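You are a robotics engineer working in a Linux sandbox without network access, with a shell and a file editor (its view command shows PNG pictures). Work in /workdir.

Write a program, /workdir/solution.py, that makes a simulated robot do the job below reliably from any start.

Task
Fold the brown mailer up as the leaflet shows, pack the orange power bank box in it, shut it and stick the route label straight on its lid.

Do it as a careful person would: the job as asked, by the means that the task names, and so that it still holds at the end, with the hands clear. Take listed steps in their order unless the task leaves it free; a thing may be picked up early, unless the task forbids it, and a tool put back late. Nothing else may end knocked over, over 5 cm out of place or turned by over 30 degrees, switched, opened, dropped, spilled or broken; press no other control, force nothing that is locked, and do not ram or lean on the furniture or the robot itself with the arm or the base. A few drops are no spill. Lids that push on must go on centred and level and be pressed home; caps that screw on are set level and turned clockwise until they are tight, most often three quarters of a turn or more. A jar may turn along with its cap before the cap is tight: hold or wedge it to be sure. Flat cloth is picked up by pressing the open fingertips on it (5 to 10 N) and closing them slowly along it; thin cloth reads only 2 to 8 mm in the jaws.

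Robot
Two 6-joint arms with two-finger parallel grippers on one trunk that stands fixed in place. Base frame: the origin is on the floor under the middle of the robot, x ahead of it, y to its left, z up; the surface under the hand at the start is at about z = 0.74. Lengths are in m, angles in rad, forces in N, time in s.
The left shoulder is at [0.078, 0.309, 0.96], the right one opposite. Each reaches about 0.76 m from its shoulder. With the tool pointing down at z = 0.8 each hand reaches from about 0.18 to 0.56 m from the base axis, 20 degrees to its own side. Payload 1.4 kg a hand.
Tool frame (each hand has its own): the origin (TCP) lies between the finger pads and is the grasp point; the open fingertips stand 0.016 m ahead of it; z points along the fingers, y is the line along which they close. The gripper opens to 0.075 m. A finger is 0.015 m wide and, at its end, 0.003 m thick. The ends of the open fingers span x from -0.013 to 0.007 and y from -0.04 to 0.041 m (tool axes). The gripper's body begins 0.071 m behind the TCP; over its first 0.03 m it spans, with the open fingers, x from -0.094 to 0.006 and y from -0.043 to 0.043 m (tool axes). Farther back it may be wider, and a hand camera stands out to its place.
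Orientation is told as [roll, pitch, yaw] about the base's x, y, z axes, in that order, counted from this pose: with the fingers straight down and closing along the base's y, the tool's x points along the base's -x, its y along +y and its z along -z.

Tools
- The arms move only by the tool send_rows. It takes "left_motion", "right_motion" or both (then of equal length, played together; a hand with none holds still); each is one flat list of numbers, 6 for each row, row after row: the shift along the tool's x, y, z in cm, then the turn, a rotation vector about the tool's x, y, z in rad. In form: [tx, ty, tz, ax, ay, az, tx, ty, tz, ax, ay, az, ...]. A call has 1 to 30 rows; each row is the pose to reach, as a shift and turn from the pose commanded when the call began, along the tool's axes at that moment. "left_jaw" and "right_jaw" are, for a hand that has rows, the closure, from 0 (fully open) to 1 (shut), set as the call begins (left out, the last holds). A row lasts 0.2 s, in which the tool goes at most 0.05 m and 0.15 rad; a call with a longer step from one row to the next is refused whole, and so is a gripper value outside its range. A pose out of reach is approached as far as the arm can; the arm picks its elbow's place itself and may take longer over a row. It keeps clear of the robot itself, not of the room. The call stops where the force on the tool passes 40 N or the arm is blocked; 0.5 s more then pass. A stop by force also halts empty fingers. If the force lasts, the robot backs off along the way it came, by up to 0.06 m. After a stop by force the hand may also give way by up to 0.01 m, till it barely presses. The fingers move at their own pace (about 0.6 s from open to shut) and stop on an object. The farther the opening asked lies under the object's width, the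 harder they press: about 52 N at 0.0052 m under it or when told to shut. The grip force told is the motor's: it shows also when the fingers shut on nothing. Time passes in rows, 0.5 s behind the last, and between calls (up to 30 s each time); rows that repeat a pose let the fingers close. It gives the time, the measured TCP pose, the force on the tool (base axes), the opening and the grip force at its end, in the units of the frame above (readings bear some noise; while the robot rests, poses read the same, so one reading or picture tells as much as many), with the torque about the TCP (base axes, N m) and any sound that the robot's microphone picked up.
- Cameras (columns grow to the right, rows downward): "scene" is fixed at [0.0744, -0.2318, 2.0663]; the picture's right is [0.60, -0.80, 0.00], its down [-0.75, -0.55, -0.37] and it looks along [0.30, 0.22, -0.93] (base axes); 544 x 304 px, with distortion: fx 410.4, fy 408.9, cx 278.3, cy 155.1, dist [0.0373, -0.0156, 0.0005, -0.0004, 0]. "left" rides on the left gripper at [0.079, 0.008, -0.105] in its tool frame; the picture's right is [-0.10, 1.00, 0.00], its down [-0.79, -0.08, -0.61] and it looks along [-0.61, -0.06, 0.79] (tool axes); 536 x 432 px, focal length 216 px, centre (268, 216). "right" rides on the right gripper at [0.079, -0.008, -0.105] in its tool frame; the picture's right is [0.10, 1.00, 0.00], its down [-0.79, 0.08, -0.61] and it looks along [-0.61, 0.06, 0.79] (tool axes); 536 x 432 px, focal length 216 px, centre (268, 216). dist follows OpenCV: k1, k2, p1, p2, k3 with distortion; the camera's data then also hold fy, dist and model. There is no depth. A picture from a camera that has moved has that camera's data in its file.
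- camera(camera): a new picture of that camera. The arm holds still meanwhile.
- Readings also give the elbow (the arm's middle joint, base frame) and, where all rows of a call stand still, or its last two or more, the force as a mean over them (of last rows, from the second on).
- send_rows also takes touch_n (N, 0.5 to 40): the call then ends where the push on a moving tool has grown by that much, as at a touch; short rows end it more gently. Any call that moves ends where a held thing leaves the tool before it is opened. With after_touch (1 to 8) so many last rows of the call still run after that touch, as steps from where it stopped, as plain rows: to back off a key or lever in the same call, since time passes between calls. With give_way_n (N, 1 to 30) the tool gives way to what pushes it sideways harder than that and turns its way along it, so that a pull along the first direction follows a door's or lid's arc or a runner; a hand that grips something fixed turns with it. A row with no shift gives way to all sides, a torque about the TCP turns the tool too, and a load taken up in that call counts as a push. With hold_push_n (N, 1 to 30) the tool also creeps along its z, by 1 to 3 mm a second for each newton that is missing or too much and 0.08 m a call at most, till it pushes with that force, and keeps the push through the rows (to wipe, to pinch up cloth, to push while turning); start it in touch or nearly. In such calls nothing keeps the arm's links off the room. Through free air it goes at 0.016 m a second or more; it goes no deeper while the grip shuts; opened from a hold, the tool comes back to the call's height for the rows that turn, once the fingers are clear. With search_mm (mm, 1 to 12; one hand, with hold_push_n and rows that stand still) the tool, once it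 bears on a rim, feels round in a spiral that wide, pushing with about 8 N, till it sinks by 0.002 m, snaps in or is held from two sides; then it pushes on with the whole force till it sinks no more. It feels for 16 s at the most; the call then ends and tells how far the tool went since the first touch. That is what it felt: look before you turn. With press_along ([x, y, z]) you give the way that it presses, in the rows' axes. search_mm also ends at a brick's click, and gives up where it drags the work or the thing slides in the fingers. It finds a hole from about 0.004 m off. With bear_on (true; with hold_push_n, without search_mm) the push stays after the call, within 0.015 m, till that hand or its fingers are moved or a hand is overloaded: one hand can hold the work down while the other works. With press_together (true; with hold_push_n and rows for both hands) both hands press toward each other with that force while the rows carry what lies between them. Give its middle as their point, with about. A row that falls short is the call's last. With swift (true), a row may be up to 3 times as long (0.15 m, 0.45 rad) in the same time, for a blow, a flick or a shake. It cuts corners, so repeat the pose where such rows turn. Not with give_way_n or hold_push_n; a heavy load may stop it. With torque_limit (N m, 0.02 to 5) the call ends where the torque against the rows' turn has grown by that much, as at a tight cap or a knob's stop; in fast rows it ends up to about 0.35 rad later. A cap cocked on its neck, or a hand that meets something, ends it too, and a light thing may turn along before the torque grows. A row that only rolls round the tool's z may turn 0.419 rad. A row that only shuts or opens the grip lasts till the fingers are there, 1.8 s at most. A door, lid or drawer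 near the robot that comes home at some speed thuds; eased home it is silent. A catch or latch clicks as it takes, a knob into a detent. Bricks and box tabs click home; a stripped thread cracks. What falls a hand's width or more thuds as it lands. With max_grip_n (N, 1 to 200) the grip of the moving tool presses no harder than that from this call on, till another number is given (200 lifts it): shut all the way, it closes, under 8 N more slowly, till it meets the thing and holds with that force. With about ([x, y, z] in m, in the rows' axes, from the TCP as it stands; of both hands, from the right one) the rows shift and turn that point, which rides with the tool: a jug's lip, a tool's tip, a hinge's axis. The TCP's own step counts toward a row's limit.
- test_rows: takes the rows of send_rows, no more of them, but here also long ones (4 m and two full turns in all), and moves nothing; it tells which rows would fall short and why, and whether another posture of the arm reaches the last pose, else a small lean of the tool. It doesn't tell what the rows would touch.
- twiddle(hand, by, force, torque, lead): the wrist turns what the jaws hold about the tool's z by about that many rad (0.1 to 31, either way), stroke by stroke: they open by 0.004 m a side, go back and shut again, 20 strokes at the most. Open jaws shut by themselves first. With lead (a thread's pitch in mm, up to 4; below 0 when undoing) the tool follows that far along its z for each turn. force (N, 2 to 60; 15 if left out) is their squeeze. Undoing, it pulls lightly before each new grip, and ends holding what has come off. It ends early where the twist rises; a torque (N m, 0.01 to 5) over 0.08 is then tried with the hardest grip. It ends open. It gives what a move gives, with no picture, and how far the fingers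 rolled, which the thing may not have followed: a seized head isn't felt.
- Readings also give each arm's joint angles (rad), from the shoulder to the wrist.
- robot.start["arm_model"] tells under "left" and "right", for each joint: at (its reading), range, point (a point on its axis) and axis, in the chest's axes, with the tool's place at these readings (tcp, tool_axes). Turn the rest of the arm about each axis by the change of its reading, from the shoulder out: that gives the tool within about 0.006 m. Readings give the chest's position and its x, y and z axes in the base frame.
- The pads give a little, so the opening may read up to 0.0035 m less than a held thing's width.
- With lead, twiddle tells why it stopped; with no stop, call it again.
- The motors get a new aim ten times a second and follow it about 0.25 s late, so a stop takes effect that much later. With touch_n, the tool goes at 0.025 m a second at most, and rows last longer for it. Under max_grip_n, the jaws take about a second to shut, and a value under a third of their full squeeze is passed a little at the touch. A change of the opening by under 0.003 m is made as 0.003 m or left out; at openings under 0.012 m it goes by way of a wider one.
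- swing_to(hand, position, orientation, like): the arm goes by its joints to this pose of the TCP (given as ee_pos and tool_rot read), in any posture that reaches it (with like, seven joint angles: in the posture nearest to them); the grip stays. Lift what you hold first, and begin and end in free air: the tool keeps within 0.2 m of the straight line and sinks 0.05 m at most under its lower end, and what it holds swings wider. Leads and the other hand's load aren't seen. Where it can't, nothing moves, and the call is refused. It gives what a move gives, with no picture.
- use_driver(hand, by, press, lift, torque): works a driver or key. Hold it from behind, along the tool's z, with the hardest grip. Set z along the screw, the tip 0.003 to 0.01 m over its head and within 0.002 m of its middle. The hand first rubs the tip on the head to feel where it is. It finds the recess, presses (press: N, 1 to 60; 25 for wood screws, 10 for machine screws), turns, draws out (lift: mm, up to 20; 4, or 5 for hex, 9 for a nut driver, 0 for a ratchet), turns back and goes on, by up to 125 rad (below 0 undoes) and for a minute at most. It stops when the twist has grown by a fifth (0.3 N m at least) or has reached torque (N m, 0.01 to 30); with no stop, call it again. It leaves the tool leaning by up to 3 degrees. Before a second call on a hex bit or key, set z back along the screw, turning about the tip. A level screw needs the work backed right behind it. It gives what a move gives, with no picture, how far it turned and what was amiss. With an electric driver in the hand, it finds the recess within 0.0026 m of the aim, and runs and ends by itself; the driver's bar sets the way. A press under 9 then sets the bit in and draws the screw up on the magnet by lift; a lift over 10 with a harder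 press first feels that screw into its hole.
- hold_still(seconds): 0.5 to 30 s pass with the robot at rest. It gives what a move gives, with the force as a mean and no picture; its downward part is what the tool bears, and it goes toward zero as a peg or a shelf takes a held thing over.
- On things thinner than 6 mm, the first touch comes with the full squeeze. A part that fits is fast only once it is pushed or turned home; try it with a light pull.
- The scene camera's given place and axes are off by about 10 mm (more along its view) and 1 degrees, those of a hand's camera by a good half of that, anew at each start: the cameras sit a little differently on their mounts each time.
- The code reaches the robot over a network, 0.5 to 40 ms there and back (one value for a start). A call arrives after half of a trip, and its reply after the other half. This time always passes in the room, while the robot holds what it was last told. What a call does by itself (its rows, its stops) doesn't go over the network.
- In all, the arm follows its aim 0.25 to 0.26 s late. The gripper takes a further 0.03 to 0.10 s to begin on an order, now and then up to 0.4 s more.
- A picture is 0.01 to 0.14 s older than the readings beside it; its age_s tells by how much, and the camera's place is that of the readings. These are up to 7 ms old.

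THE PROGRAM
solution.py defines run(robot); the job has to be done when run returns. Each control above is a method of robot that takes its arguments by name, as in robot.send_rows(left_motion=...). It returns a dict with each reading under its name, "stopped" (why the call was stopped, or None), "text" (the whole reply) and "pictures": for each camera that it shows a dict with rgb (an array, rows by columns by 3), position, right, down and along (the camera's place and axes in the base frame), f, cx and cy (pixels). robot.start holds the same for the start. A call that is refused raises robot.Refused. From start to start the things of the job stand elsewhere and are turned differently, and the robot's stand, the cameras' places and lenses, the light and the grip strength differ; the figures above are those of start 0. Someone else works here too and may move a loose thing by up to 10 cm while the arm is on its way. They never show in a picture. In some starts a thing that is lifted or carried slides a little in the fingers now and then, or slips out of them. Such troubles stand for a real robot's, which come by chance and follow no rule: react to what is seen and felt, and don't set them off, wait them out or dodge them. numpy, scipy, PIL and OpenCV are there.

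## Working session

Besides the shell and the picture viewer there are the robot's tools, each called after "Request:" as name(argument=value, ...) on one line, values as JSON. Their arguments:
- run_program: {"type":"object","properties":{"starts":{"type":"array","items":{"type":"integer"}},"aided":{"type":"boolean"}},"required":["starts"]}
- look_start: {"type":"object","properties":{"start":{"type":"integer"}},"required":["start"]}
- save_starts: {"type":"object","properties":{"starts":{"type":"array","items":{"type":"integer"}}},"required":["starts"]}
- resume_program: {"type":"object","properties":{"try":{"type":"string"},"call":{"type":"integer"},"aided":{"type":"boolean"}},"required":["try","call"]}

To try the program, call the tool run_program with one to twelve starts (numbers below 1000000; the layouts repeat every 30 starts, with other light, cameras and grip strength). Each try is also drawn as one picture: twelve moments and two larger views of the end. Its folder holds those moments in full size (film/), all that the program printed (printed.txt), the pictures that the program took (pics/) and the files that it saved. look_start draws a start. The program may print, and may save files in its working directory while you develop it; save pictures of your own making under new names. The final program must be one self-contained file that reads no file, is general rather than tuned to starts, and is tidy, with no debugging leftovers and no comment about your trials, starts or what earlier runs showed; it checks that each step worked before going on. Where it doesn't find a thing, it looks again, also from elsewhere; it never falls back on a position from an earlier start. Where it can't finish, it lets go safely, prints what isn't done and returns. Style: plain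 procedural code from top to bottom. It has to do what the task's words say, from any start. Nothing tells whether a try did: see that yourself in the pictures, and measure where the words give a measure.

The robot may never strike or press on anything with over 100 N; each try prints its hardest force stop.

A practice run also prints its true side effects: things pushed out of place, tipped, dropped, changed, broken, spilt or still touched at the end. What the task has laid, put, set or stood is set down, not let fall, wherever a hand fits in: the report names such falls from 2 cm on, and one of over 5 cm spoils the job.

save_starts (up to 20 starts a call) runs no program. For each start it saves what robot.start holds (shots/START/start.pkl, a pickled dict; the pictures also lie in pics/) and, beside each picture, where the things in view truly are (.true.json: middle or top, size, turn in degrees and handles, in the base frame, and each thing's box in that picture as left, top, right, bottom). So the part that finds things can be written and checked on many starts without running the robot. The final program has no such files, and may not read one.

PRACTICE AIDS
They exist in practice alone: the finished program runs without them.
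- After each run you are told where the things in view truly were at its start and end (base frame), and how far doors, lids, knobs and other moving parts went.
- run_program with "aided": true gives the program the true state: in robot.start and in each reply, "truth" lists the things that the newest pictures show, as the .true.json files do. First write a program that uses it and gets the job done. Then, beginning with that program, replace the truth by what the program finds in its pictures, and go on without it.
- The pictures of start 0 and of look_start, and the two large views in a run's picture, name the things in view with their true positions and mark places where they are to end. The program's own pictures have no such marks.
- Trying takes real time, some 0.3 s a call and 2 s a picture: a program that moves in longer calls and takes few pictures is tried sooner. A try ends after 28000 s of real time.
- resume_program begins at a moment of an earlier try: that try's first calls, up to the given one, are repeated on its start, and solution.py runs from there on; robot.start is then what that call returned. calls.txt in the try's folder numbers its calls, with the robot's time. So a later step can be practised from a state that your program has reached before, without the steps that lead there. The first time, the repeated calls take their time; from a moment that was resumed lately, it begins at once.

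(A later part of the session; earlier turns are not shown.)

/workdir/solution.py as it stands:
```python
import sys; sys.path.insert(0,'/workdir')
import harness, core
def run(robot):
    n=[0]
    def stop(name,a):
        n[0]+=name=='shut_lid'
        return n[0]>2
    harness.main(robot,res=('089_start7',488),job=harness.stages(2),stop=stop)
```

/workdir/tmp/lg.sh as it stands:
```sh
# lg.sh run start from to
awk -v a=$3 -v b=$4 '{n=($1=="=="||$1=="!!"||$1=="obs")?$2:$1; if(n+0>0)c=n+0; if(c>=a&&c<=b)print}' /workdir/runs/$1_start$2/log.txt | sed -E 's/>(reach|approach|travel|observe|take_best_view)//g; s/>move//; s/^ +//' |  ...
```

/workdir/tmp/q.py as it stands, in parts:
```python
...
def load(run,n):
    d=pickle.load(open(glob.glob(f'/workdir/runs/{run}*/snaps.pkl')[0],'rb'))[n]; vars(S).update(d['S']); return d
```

```bash
cd /workdir && cat harness.py && ls runs | tail -8 && bash tmp/lg.sh 092 7 515 560 220
```

```text
"""dev only: logs against the truth, snapshots for resume"""
import pickle,glob,copy,sys,time,os,traceback,io
import core
from core import *
np.set_printoptions(precision=0,suppress=True,linewidth=200)
TN={'front':'front wall','back':'back wall','lid':'lid','tuck':'tuck flap'}
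for m,s in (('+','right '),('-','left ')):
    for a,b in (('front ear','front ear'),('back ear','back ear'),('outer','outer wall'),('top','wall top'),('inner','inner wall'),('wing','lid wing')): TN[a+m]=s+b
def short(k): return (''.join(w[0] for w in k.split()) if ' ' in k else k[:2])+(k[-1] if k[-1] in '+-' else '')
def true_mailer(T):
    t=T['brown mailer']; return mailer(on_table(*np.array(t['centre'][:2])*1e3,t['yaw']),{k:T.get('brown mailer '+TN[k],{}).get('now',0.) for k in NAMES[1:]})
def I(a): return '('+','.join('%.0f'%v for v in np.ravel(a))+')'
D=SimpleNamespace(n=0,t=0,truth={},fresh=set(),pics=[],snaps={},last={},box=None,obs=[],moves=[],dry=False,stop=None)
def log(*a):
    with open('log.txt','a') as f: print(*a,file=f)
def where():
    fr=[f for f in traceback.extract_stack() if f.filename.endswith('core.py')]
    fr=[f for f in fr if f.name not in ('run','do_job','until','attempt','<lambda>') and not f.name.startswith('work_on')]
    return '>'.join(f'{f.name}:{f.lineno}' for f in fr[:1])+''.join('>'+f.name for f in fr[1:] if f.name!='send')
def changes():
    if 'brown mailer' not in D.truth: return ''
    m=true_mailer(D.truth); out=[f'{short(k)}={v:.0f}' for k,v in m.folds.items() if abs(v-D.last.get(k,0))>1.5 and not D.last.update({k:v})]
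    if D.box is None: D.box=m.box
    d=inverse(D.box)@m.box
    if np.abs(d[:2,3]).max()>2 or abs(yaw_of(d))>1.5: out.append('box'+I([*d[:2,3],yaw_of(d)])); D.box=m.box
    t=D.truth['brown mailer']
    if t['tilt']>1: out.append('tilt%d'%t['tilt'])
    for k,name in (('orange power bank box','bank'),('route label','label')):
        if k in D.truth:
            t=D.truth[k]; v=np.r_[np.array(t['centre'])*1e3,t['yaw'],t['tilt']]
            if np.abs(v-D.last.get(k,0)).max()>2.5: out.append(name+I(v)); D.last[k]=v
    return ' '.join(out)
class Spy:
    def __init__(s,rb): s.rb=rb; s.start=rb.start; s.Refused=rb.Refused; s.take(rb.start)
    def take(s,r):
        if r.get('truth'): D.fresh={t['name'] for t in r['truth']}
        for t in r.get('truth',[]): D.truth[t['name']]=t
        D.t=r.get('t',D.t)
    def __getattr__(s,name):
        def f(**k):
            r=getattr(s.rb,name)(**k); D.n+=name!='test_rows'; s.take(r); notes=[l[:120] for l in r.get('text','').split('\n') if re.search('heard|out of reach|stopped',l)]
            hs=[h for h in HANDS if h+'_motion' in k]; tips=[]
            for h in hs:
                arm=S.arm[h]; keep=arm.read; arm.read=np.array(r[h+'_joint angles'])[JOINTS]
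                if 'brown mailer' in D.truth: tips.append(h[0]+I(apply(inverse(true_mailer(D.truth).box)@tool_pose(h),TIP))+'e'+I(apply(tool_pose(h),TIP)-apply(forward(h,arm.q),TIP))+'g%.0f/%.0f'%(r[h+'_finger_gap']*1e3,r[h+'_finger_force']))
                D.moves.append(dict(n=D.n,hand=h,aim=arm.aim.copy(),lead=np.copy(arm.lead),read=arm.read,push=arm.push,where=where(),rows=len(k[h+'_motion'])//6,stop=r['stopped'])); L=np.abs(arm.aim+arm.lead-arm.read)
                if L.max()>.1 and tips: tips[-1]+=' L%d:%.0f'%(L.argmax(),L.max()*100)
                arm.read=keep
            c=changes()
            if name!='camera' or c: log(' ',D.n,where(),*tips,c,*notes)
            if name=='camera':
                c=k['camera']; p=dict(r['pictures'][c]); p['rgb']=cv2.imencode('.png',np.asarray(p['rgb']))[1]
                D.pics.append(dict(n=D.n,camera=c,picture=p,T=S.scene if c=='scene' else tool_pose(c)@S.arm[c].mount,truth=copy.deepcopy(D.truth),fresh=set(D.fresh),where=where()))
            return r
        return f
def state():
    d={k:v for k,v in vars(S).items() if k not in ('robot','last_step','failed_step')}; d['arm']={h:SimpleNamespace(**{k:v for k,v in vars(a).items() if k!='lens'}) for h,a in S.arm.items()}
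    return copy.deepcopy(d)
def snap(): D.snaps[D.n]=dict(S=state(),truth=copy.deepcopy(D.truth),t=D.t)
def save(): pickle.dump(D.snaps,open('snaps.pkl','wb')); pickle.dump(D.moves,open('moves.pkl','wb')); pickle.dump(dict(pics=D.pics,obs=D.obs),open('pics.pkl','wb'))
def wrap_fn(name,make): setattr(core,name,make(getattr(core,name)))
def errors():
    if 'brown mailer' not in D.truth: return ''
    t=true_mailer(D.truth); d=inverse(t.box)@S.mailer.box
    return 'err'+I([*d[:2,3],yaw_of(d)])+' '+' '.join(f"{short(k)}{v:.0f}/{S.mailer.folds[k]:.0f}"+('' if 'brown mailer '+TN[k] in D.fresh else '?') for k,v in t.folds.items() if abs(v-S.mailer.folds[k])>3.5 or k=='front' and v<30)
class Stop(Exception): pass
def _attempt(f):
    def g(step,*a):
        if D.stop and D.stop(step.__name__,a): raise Stop()
        snap(); log('==',D.n,step.__name__,*[I([*x[:2,3],yaw_of(x)]) if np.ndim(x) else x for x in a],'at',I([*S.mailer.box[:2,3],yaw_of(S.mailer.box)]),'t=%.0f cpu=%.0f'%(D.t,time.process_time())); f(step,*a)
    return g
def _observe(f):
    def g(*a,**k):
        n=D.n
        try: f(*a,**k)
        finally: log('  obs',D.n,''.join(p['camera'][0] for p in D.pics if p['n']>n),errors())
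    return g
def _track(f):
    def g(views,m,spread):
        r=f(views,m,spread); D.obs.append(dict(n=D.n,count=len(views),box=m.box,folds=m.folds,spread=spread,fit=(r.mailer.box,r.mailer.folds)))
        mf=[misfit(v,r.mailer) for v in views]
        if max(mf)>.02 or r.count<80: log('    fit',r.count,np.round(mf,3).tolist())
        return r
    return g
def _agreed(f):
    def g(p):
        os_=p.options if isinstance(p.options,tuple) else [p.options]
        log('    plan %.0f'%p.room,*[f'{k}={v:.0f}' for o in os_ for k,v in (o if isinstance(o,dict) else {'_':o}).items()]); return f(p)
    return g
def _solve(f):
    def g(s,t,b):
        r=f(s,t,b)
        if len(t)==2 and r>1.1: pickle.dump((s,t,b,S.arm),open('badcal.pkl','wb'))
        if len(t)==2: log('    calibration',len(s),[v is not None for v in t.values()],'misfit %.2f'%r,errors())
        return r
    return g
def _print(*a): print(D.n,*a); log('!!',D.n,*a)
def install():
    for n,w in (('attempt',_attempt),('observe',_observe),('track_mailer',_track),('agreed',_agreed),('solve_calibration',_solve)): wrap_fn(n,w)
    core.print=_print
def stages(first):
    fs=[core.fold_walls,core.fold_sides,core.pack_and_shut,core.label_lid]
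    return lambda: [f() for f in fs[first:]]
def main(robot,res=None,stop=None,job=None):
    install(); D.stop=stop; spy=Spy(robot)
    try:
        if not res: core.run(spy)
        else:
            d=pickle.load(open(f'/workdir/runs/{res[0]}/snaps.pkl','rb'))[res[1]]; D.n=res[1]; now=dict(D.truth); D.truth={**d['truth'],**now}
            st=pickle.load(open('/workdir/shots/%d/start.pkl'%(int(res[0].split('start')[1])%30),'rb'))
            vars(S).update(d['S']); S.robot=spy; S.last_step=S.failed_step=None
            for h in HANDS: S.arm[h].lens=view_of(st['pictures'][h],h,S.arm[h].mount)
            if 'fixed' not in d['S']:
                S.fixed={}
                for mk,v in S.locked.items():
                    if v: note_locked(mk)
                if S.mailer.folds['lid']>77: S.fixed|={'lid': 90.5, 'tuck': 88, 'wing+': 90, 'wing-': 90}
                S.mailer=folded(S.mailer,S.fixed)
            old={h:S.arm[h].read for h in HANDS}; take_readings(robot.start); log('resumed: joints differ %.0f'%(max(np.abs(old[h]-S.arm[h].read).max() for h in HANDS)*1e3),errors())
            try: (job or core.do_job)(); print('Done.')
            except Failed as e: _print('Not done:',e)
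    except Stop: snap(); log('== stop',D.n,'t=%.0f cpu=%.0f'%(D.t,time.process_time()))
    finally:
        snap(); save(); log('end',D.n,'t=%.0f cpu=%.0f'%(D.t,time.process_time()))
        os.system('cp /workdir/core.py .')
088_start1
089_start10
089_start2
089_start22
089_start7
090_start7
091_start7
092_start7
516 label_lid:2559>stick_label r(420,59,76)e(-3,1,-3)g24/0 
517 label_lid:2559>stick_label>settle r(419,63,81)e(1,1,2)g24/0 
518 label_lid:2559>stick_label>settle r(420,63,80)e(0,0,1)g24/0 
519 label_lid:2559>stick_label r(403,83,81)e(0,1,2)g24/0 
520 label_lid:2559>stick_label>grasp>set_jaws r(405,85,81)e(3,-1,2)g0/2 label(502,-277,821,-53,0)
521 label_lid:2559>stick_label>grasp>wait 
522 label_lid:2559>stick_label r(404,85,145)e(2,0,5)g0/2 label(499,-279,873,-53,33)
523 label_lid:2559>stick_label>make_room>park l(-372,-237,235)e(2,-1,1)g0/38 label(497,-279,870,-53,34)
524 label_lid:2559>stick_label r(27,-7,143)e(12,-8,16)g0/2 L1:10 label(432,92,865,-91,37)
525 label_lid:2559>stick_label r(19,-21,125)e(-2,1,-2)g0/2 label(419,100,850,-92,33)
obs 527 sr err(-1,-1,0) 
528 label_lid:2559>stick_label>settle r(21,-20,124)e(-2,-1,-3)g0/3 
529 label_lid:2559>stick_label>settle r(20,-20,124)e(-1,0,-2)g0/2 
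530 label_lid:2559>stick_label>see_label l(-52,34,214)e(-1,-0,-2)g0/38 
obs 534 slr err(-0,-1,1) 
535 label_lid:2559>stick_label r(23,-17,112)e(-1,1,-0)g0/2 label(421,95,836,-93,37)
536 label_lid:2559>stick_label r(25,-26,72)e(1,-1,2)g0/2 label(418,92,810,-94,7)
537 label_lid:2559>stick_label l(12,24,124)e(-1,-2,1)g0/39 
538 label_lid:2559>stick_label l(20,5,61)e(-1,1,-0)g0/39 label(418,93,807,-94,3)
539 label_lid:2559>stick_label r(24,-25,77)e(1,1,2)g12/0 
540 label_lid:2559>stick_label>wait 
541 label_lid:2559>stick_label r(14,-55,96)e(1,2,4)g12/0 label(416,93,802,-94,2)
542 label_lid:2559>stick_label l(11,13,125)e(1,-1,2)g0/38 
== 542 rub_label at (418,115,-92) t=950 cpu=5
plan 13 _=30 bearing=12 side=1 bearing=150 rise=69 roll=-73
543 label_lid:2560>rub_label>park l(-371,-238,235)e(1,-3,1)g0/38 
544 label_lid:2560>rub_label>park r(624,-187,235)e(-0,1,1)g12/0 
obs 545 s err(-1,-2,0) 
546 label_lid:2560>rub_label l(-6,-23,122)e(-0,-1,-1)g0/38 
547 label_lid:2560>rub_label l(2,-13,63)e(-41,25,-61)g0/39 L2:40 
548 label_lid:2560>rub_label l(34,26,89)e(-4,-8,-34)g0/39 L3:14 
549 label_lid:2560>rub_label l(28,30,123)e(1,-2,0)g0/39 
550 label_lid:2560>rub_label>see_label l(2,17,116)e(-0,-4,0)g0/39 
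!! 551 The label lies 3 mm and 1 degrees off its place.
end 551 t=981 cpu=7
```

```bash
cd /workdir && ls runs/092_start7 runs/092_start7/film | head -50; cat runs/092_start7/printed.txt; python - <<E
import pickle
d=pickle.load(open('runs/092_start7/snaps.pkl','rb'))
k=max(d); 
for n,t in d[k]['truth'].items():
    if 'label' in n or n=='brown mailer' or 'lid' in n or 'tuck' in n or 'bank' in n: print(t)
E
```

```text
runs/092_start7:
calls.txt
core.py
film
film.png
log.txt
moves.pkl
pics
pics.pkl
printed.txt
snaps.pkl
solution.py

runs/092_start7/film:
00_851s.png
01_868s.png
02_868s.png
03_895s.png
04_895s.png
05_927s.png
06_927s.png
07_933s.png
08_933s.png
09_961s.png
10_961s.png
11_981s.png
551 The label lies 3 mm and 1 degrees off its place.
Done.
{'name': 'brown mailer', 'centre': [0.419, 0.115, 0.741], 'size': [0.176, 0.103, 0.003], 'yaw': -93.0, 'tilt': 0, 'foot_top_z': [0.74, 0.743]}
{'name': 'orange power bank box', 'centre': [0.411, 0.114, 0.758], 'size': [0.11, 0.05, 0.03], 'yaw': 86.0, 'tilt': 0, 'foot_top_z': [0.743, 0.773]}
{'name': 'route label', 'centre': [0.416, 0.093, 0.8], 'size': [0.06, 0.074, 0.0], 'yaw': -94.0, 'tilt': 3, 'foot_top_z': [0.798, 0.802]}
{'name': 'label feeder', 'centre': [0.535, -0.25, 0.777], 'size': [0.12, 0.118, 0.075], 'yaw': -53.0, 'tilt': 0, 'foot_top_z': [0.74, 0.815]}
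{'name': 'brown mailer left lid wing', 'centre': [0.424, 0.191, 0.777], 'handles': [[0.415, 0.191, 0.756]], 'moves': 'turns', 'axis': [-1.0, 0.05, -0.05], 'pivot': [0.425, 0.192, 0.798], 'now': 92.2, 'shut_open': [90.0, 0.0]}
{'name': 'brown mailer lid', 'centre': [0.419, 0.115, 0.798], 'moves': 'turns', 'axis': [-0.05, -1.0, 0.0], 'pivot': [0.469, 0.113, 0.8], 'now': 91.4, 'shut_open': [90.0, 0.0]}
{'name': 'brown mailer tuck flap', 'centre': [0.37, 0.118, 0.77], 'handles': [[0.37, 0.118, 0.752]], 'moves': 'turns', 'axis': [-0.05, -1.0, 0.0], 'pivot': [0.37, 0.118, 0.796], 'now': 88.1, 'shut_open': [90.0, 0.0]}
{'name': 'brown mailer right lid wing', 'centre': [0.417, 0.039, 0.777], 'handles': [[0.407, 0.041, 0.756]], 'moves': 'turns', 'axis': [1.0, -0.05, 0.05], 'pivot': [0.417, 0.038, 0.798], 'now': 92.4, 'shut_open': [90.0, 0.0]}
```

```bash
cd /workdir; for d in runs/07[5-9]_* runs/08*_* runs/09*; do s=$(stat -c %Y $d/solution.py); e=$(stat -c %Y $d/calls.txt 2>/dev/null); f=$(ls -t $d/pics 2>/dev/null| tail -1); p=$(stat -c %Y $d/pics/$f); echo $d $(date -d @$s +%H:%M) first pic $(date -d @$p +%H:%M) end $(date -d @$e +%H:%M) $(tail -1 $d/log.txt 2>/dev/null) ; done; df -h /workdir | tail -1; nproc; free -g
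```

```text
runs/075_start10 23:01 first pic 00:00 end 00:00 end 294 t=507 cpu=39
runs/075_start22 23:01 first pic 00:00 end 00:00 end 218 t=393 cpu=32
runs/075_start4 23:01 first pic 00:00 end 00:00 end 352 t=657 cpu=54
runs/076_start1 23:17 first pic 00:00 end 00:00 end 523 t=826 cpu=52
runs/076_start13 23:17 first pic 00:00 end 00:00 end 156 t=359 cpu=51
runs/076_start23 23:17 first pic 00:00 end 00:00 end 537 t=866 cpu=75
runs/076_start4 23:17 first pic 00:00 end 00:00 end 525 t=887 cpu=65
runs/077_start1 23:54 first pic 00:00 end 00:00
runs/077_start13 23:53 first pic 00:00 end 00:00
runs/077_start4 23:54 first pic 00:00 end 00:00
runs/078_start1 00:03 first pic 00:00 end 00:00
runs/079_start1 00:09 first pic 00:00 end 00:00 end 0 t=551 cpu=1
runs/080_start1 00:27 first pic 00:00 end 00:00 end 322 t=561 cpu=1
runs/081_start1 00:29 first pic 00:00 end 00:00 end 347 t=593 cpu=1
runs/082_start1 00:32 first pic 00:00 end 00:00 end 759 t=1216 cpu=34
runs/083_start1 01:00 first pic 00:00 end 00:00 end 342 t=590 cpu=2
runs/084_start1 01:03 first pic 00:00 end 00:00 end 349 t=595 cpu=2
runs/085_start1 01:07 first pic 00:00 end 00:00 end 353 t=605 cpu=2
runs/086_start1 01:11 first pic 00:00 end 00:00 end 611 t=1012 cpu=37
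runs/087_start1 01:33 first pic 00:00 end 00:00 end 550 t=855 cpu=25
runs/088_start1 01:50 first pic 00:00 end 00:00 end 423 t=696 cpu=2
runs/089_start10 02:05 first pic 00:00 end 00:00 end 771 t=1282 cpu=113
runs/089_start2 02:05 first pic 00:00 end 00:00 end 827 t=1364 cpu=104
runs/089_start22 02:05 first pic 00:00 end 00:00 end 765 t=1284 cpu=111
runs/089_start7 02:05 first pic 00:00 end 00:00 end 735 t=1266 cpu=103
runs/090_start7 03:17 first pic 00:00 end 00:00 end 523 t=909 cpu=8
runs/091_start7 03:50 first pic 00:00 end 00:00 end 544 t=932 cpu=6
runs/092_start7 03:56 first pic 00:00 end 00:00 end 551 t=981 cpu=7
/dev/vda        252G  3.8G   78G   5% /
2
               total        used        free      shared  buff/cache   available
Mem:               3           0           3           0           0           3
Swap:              0           0           0
```

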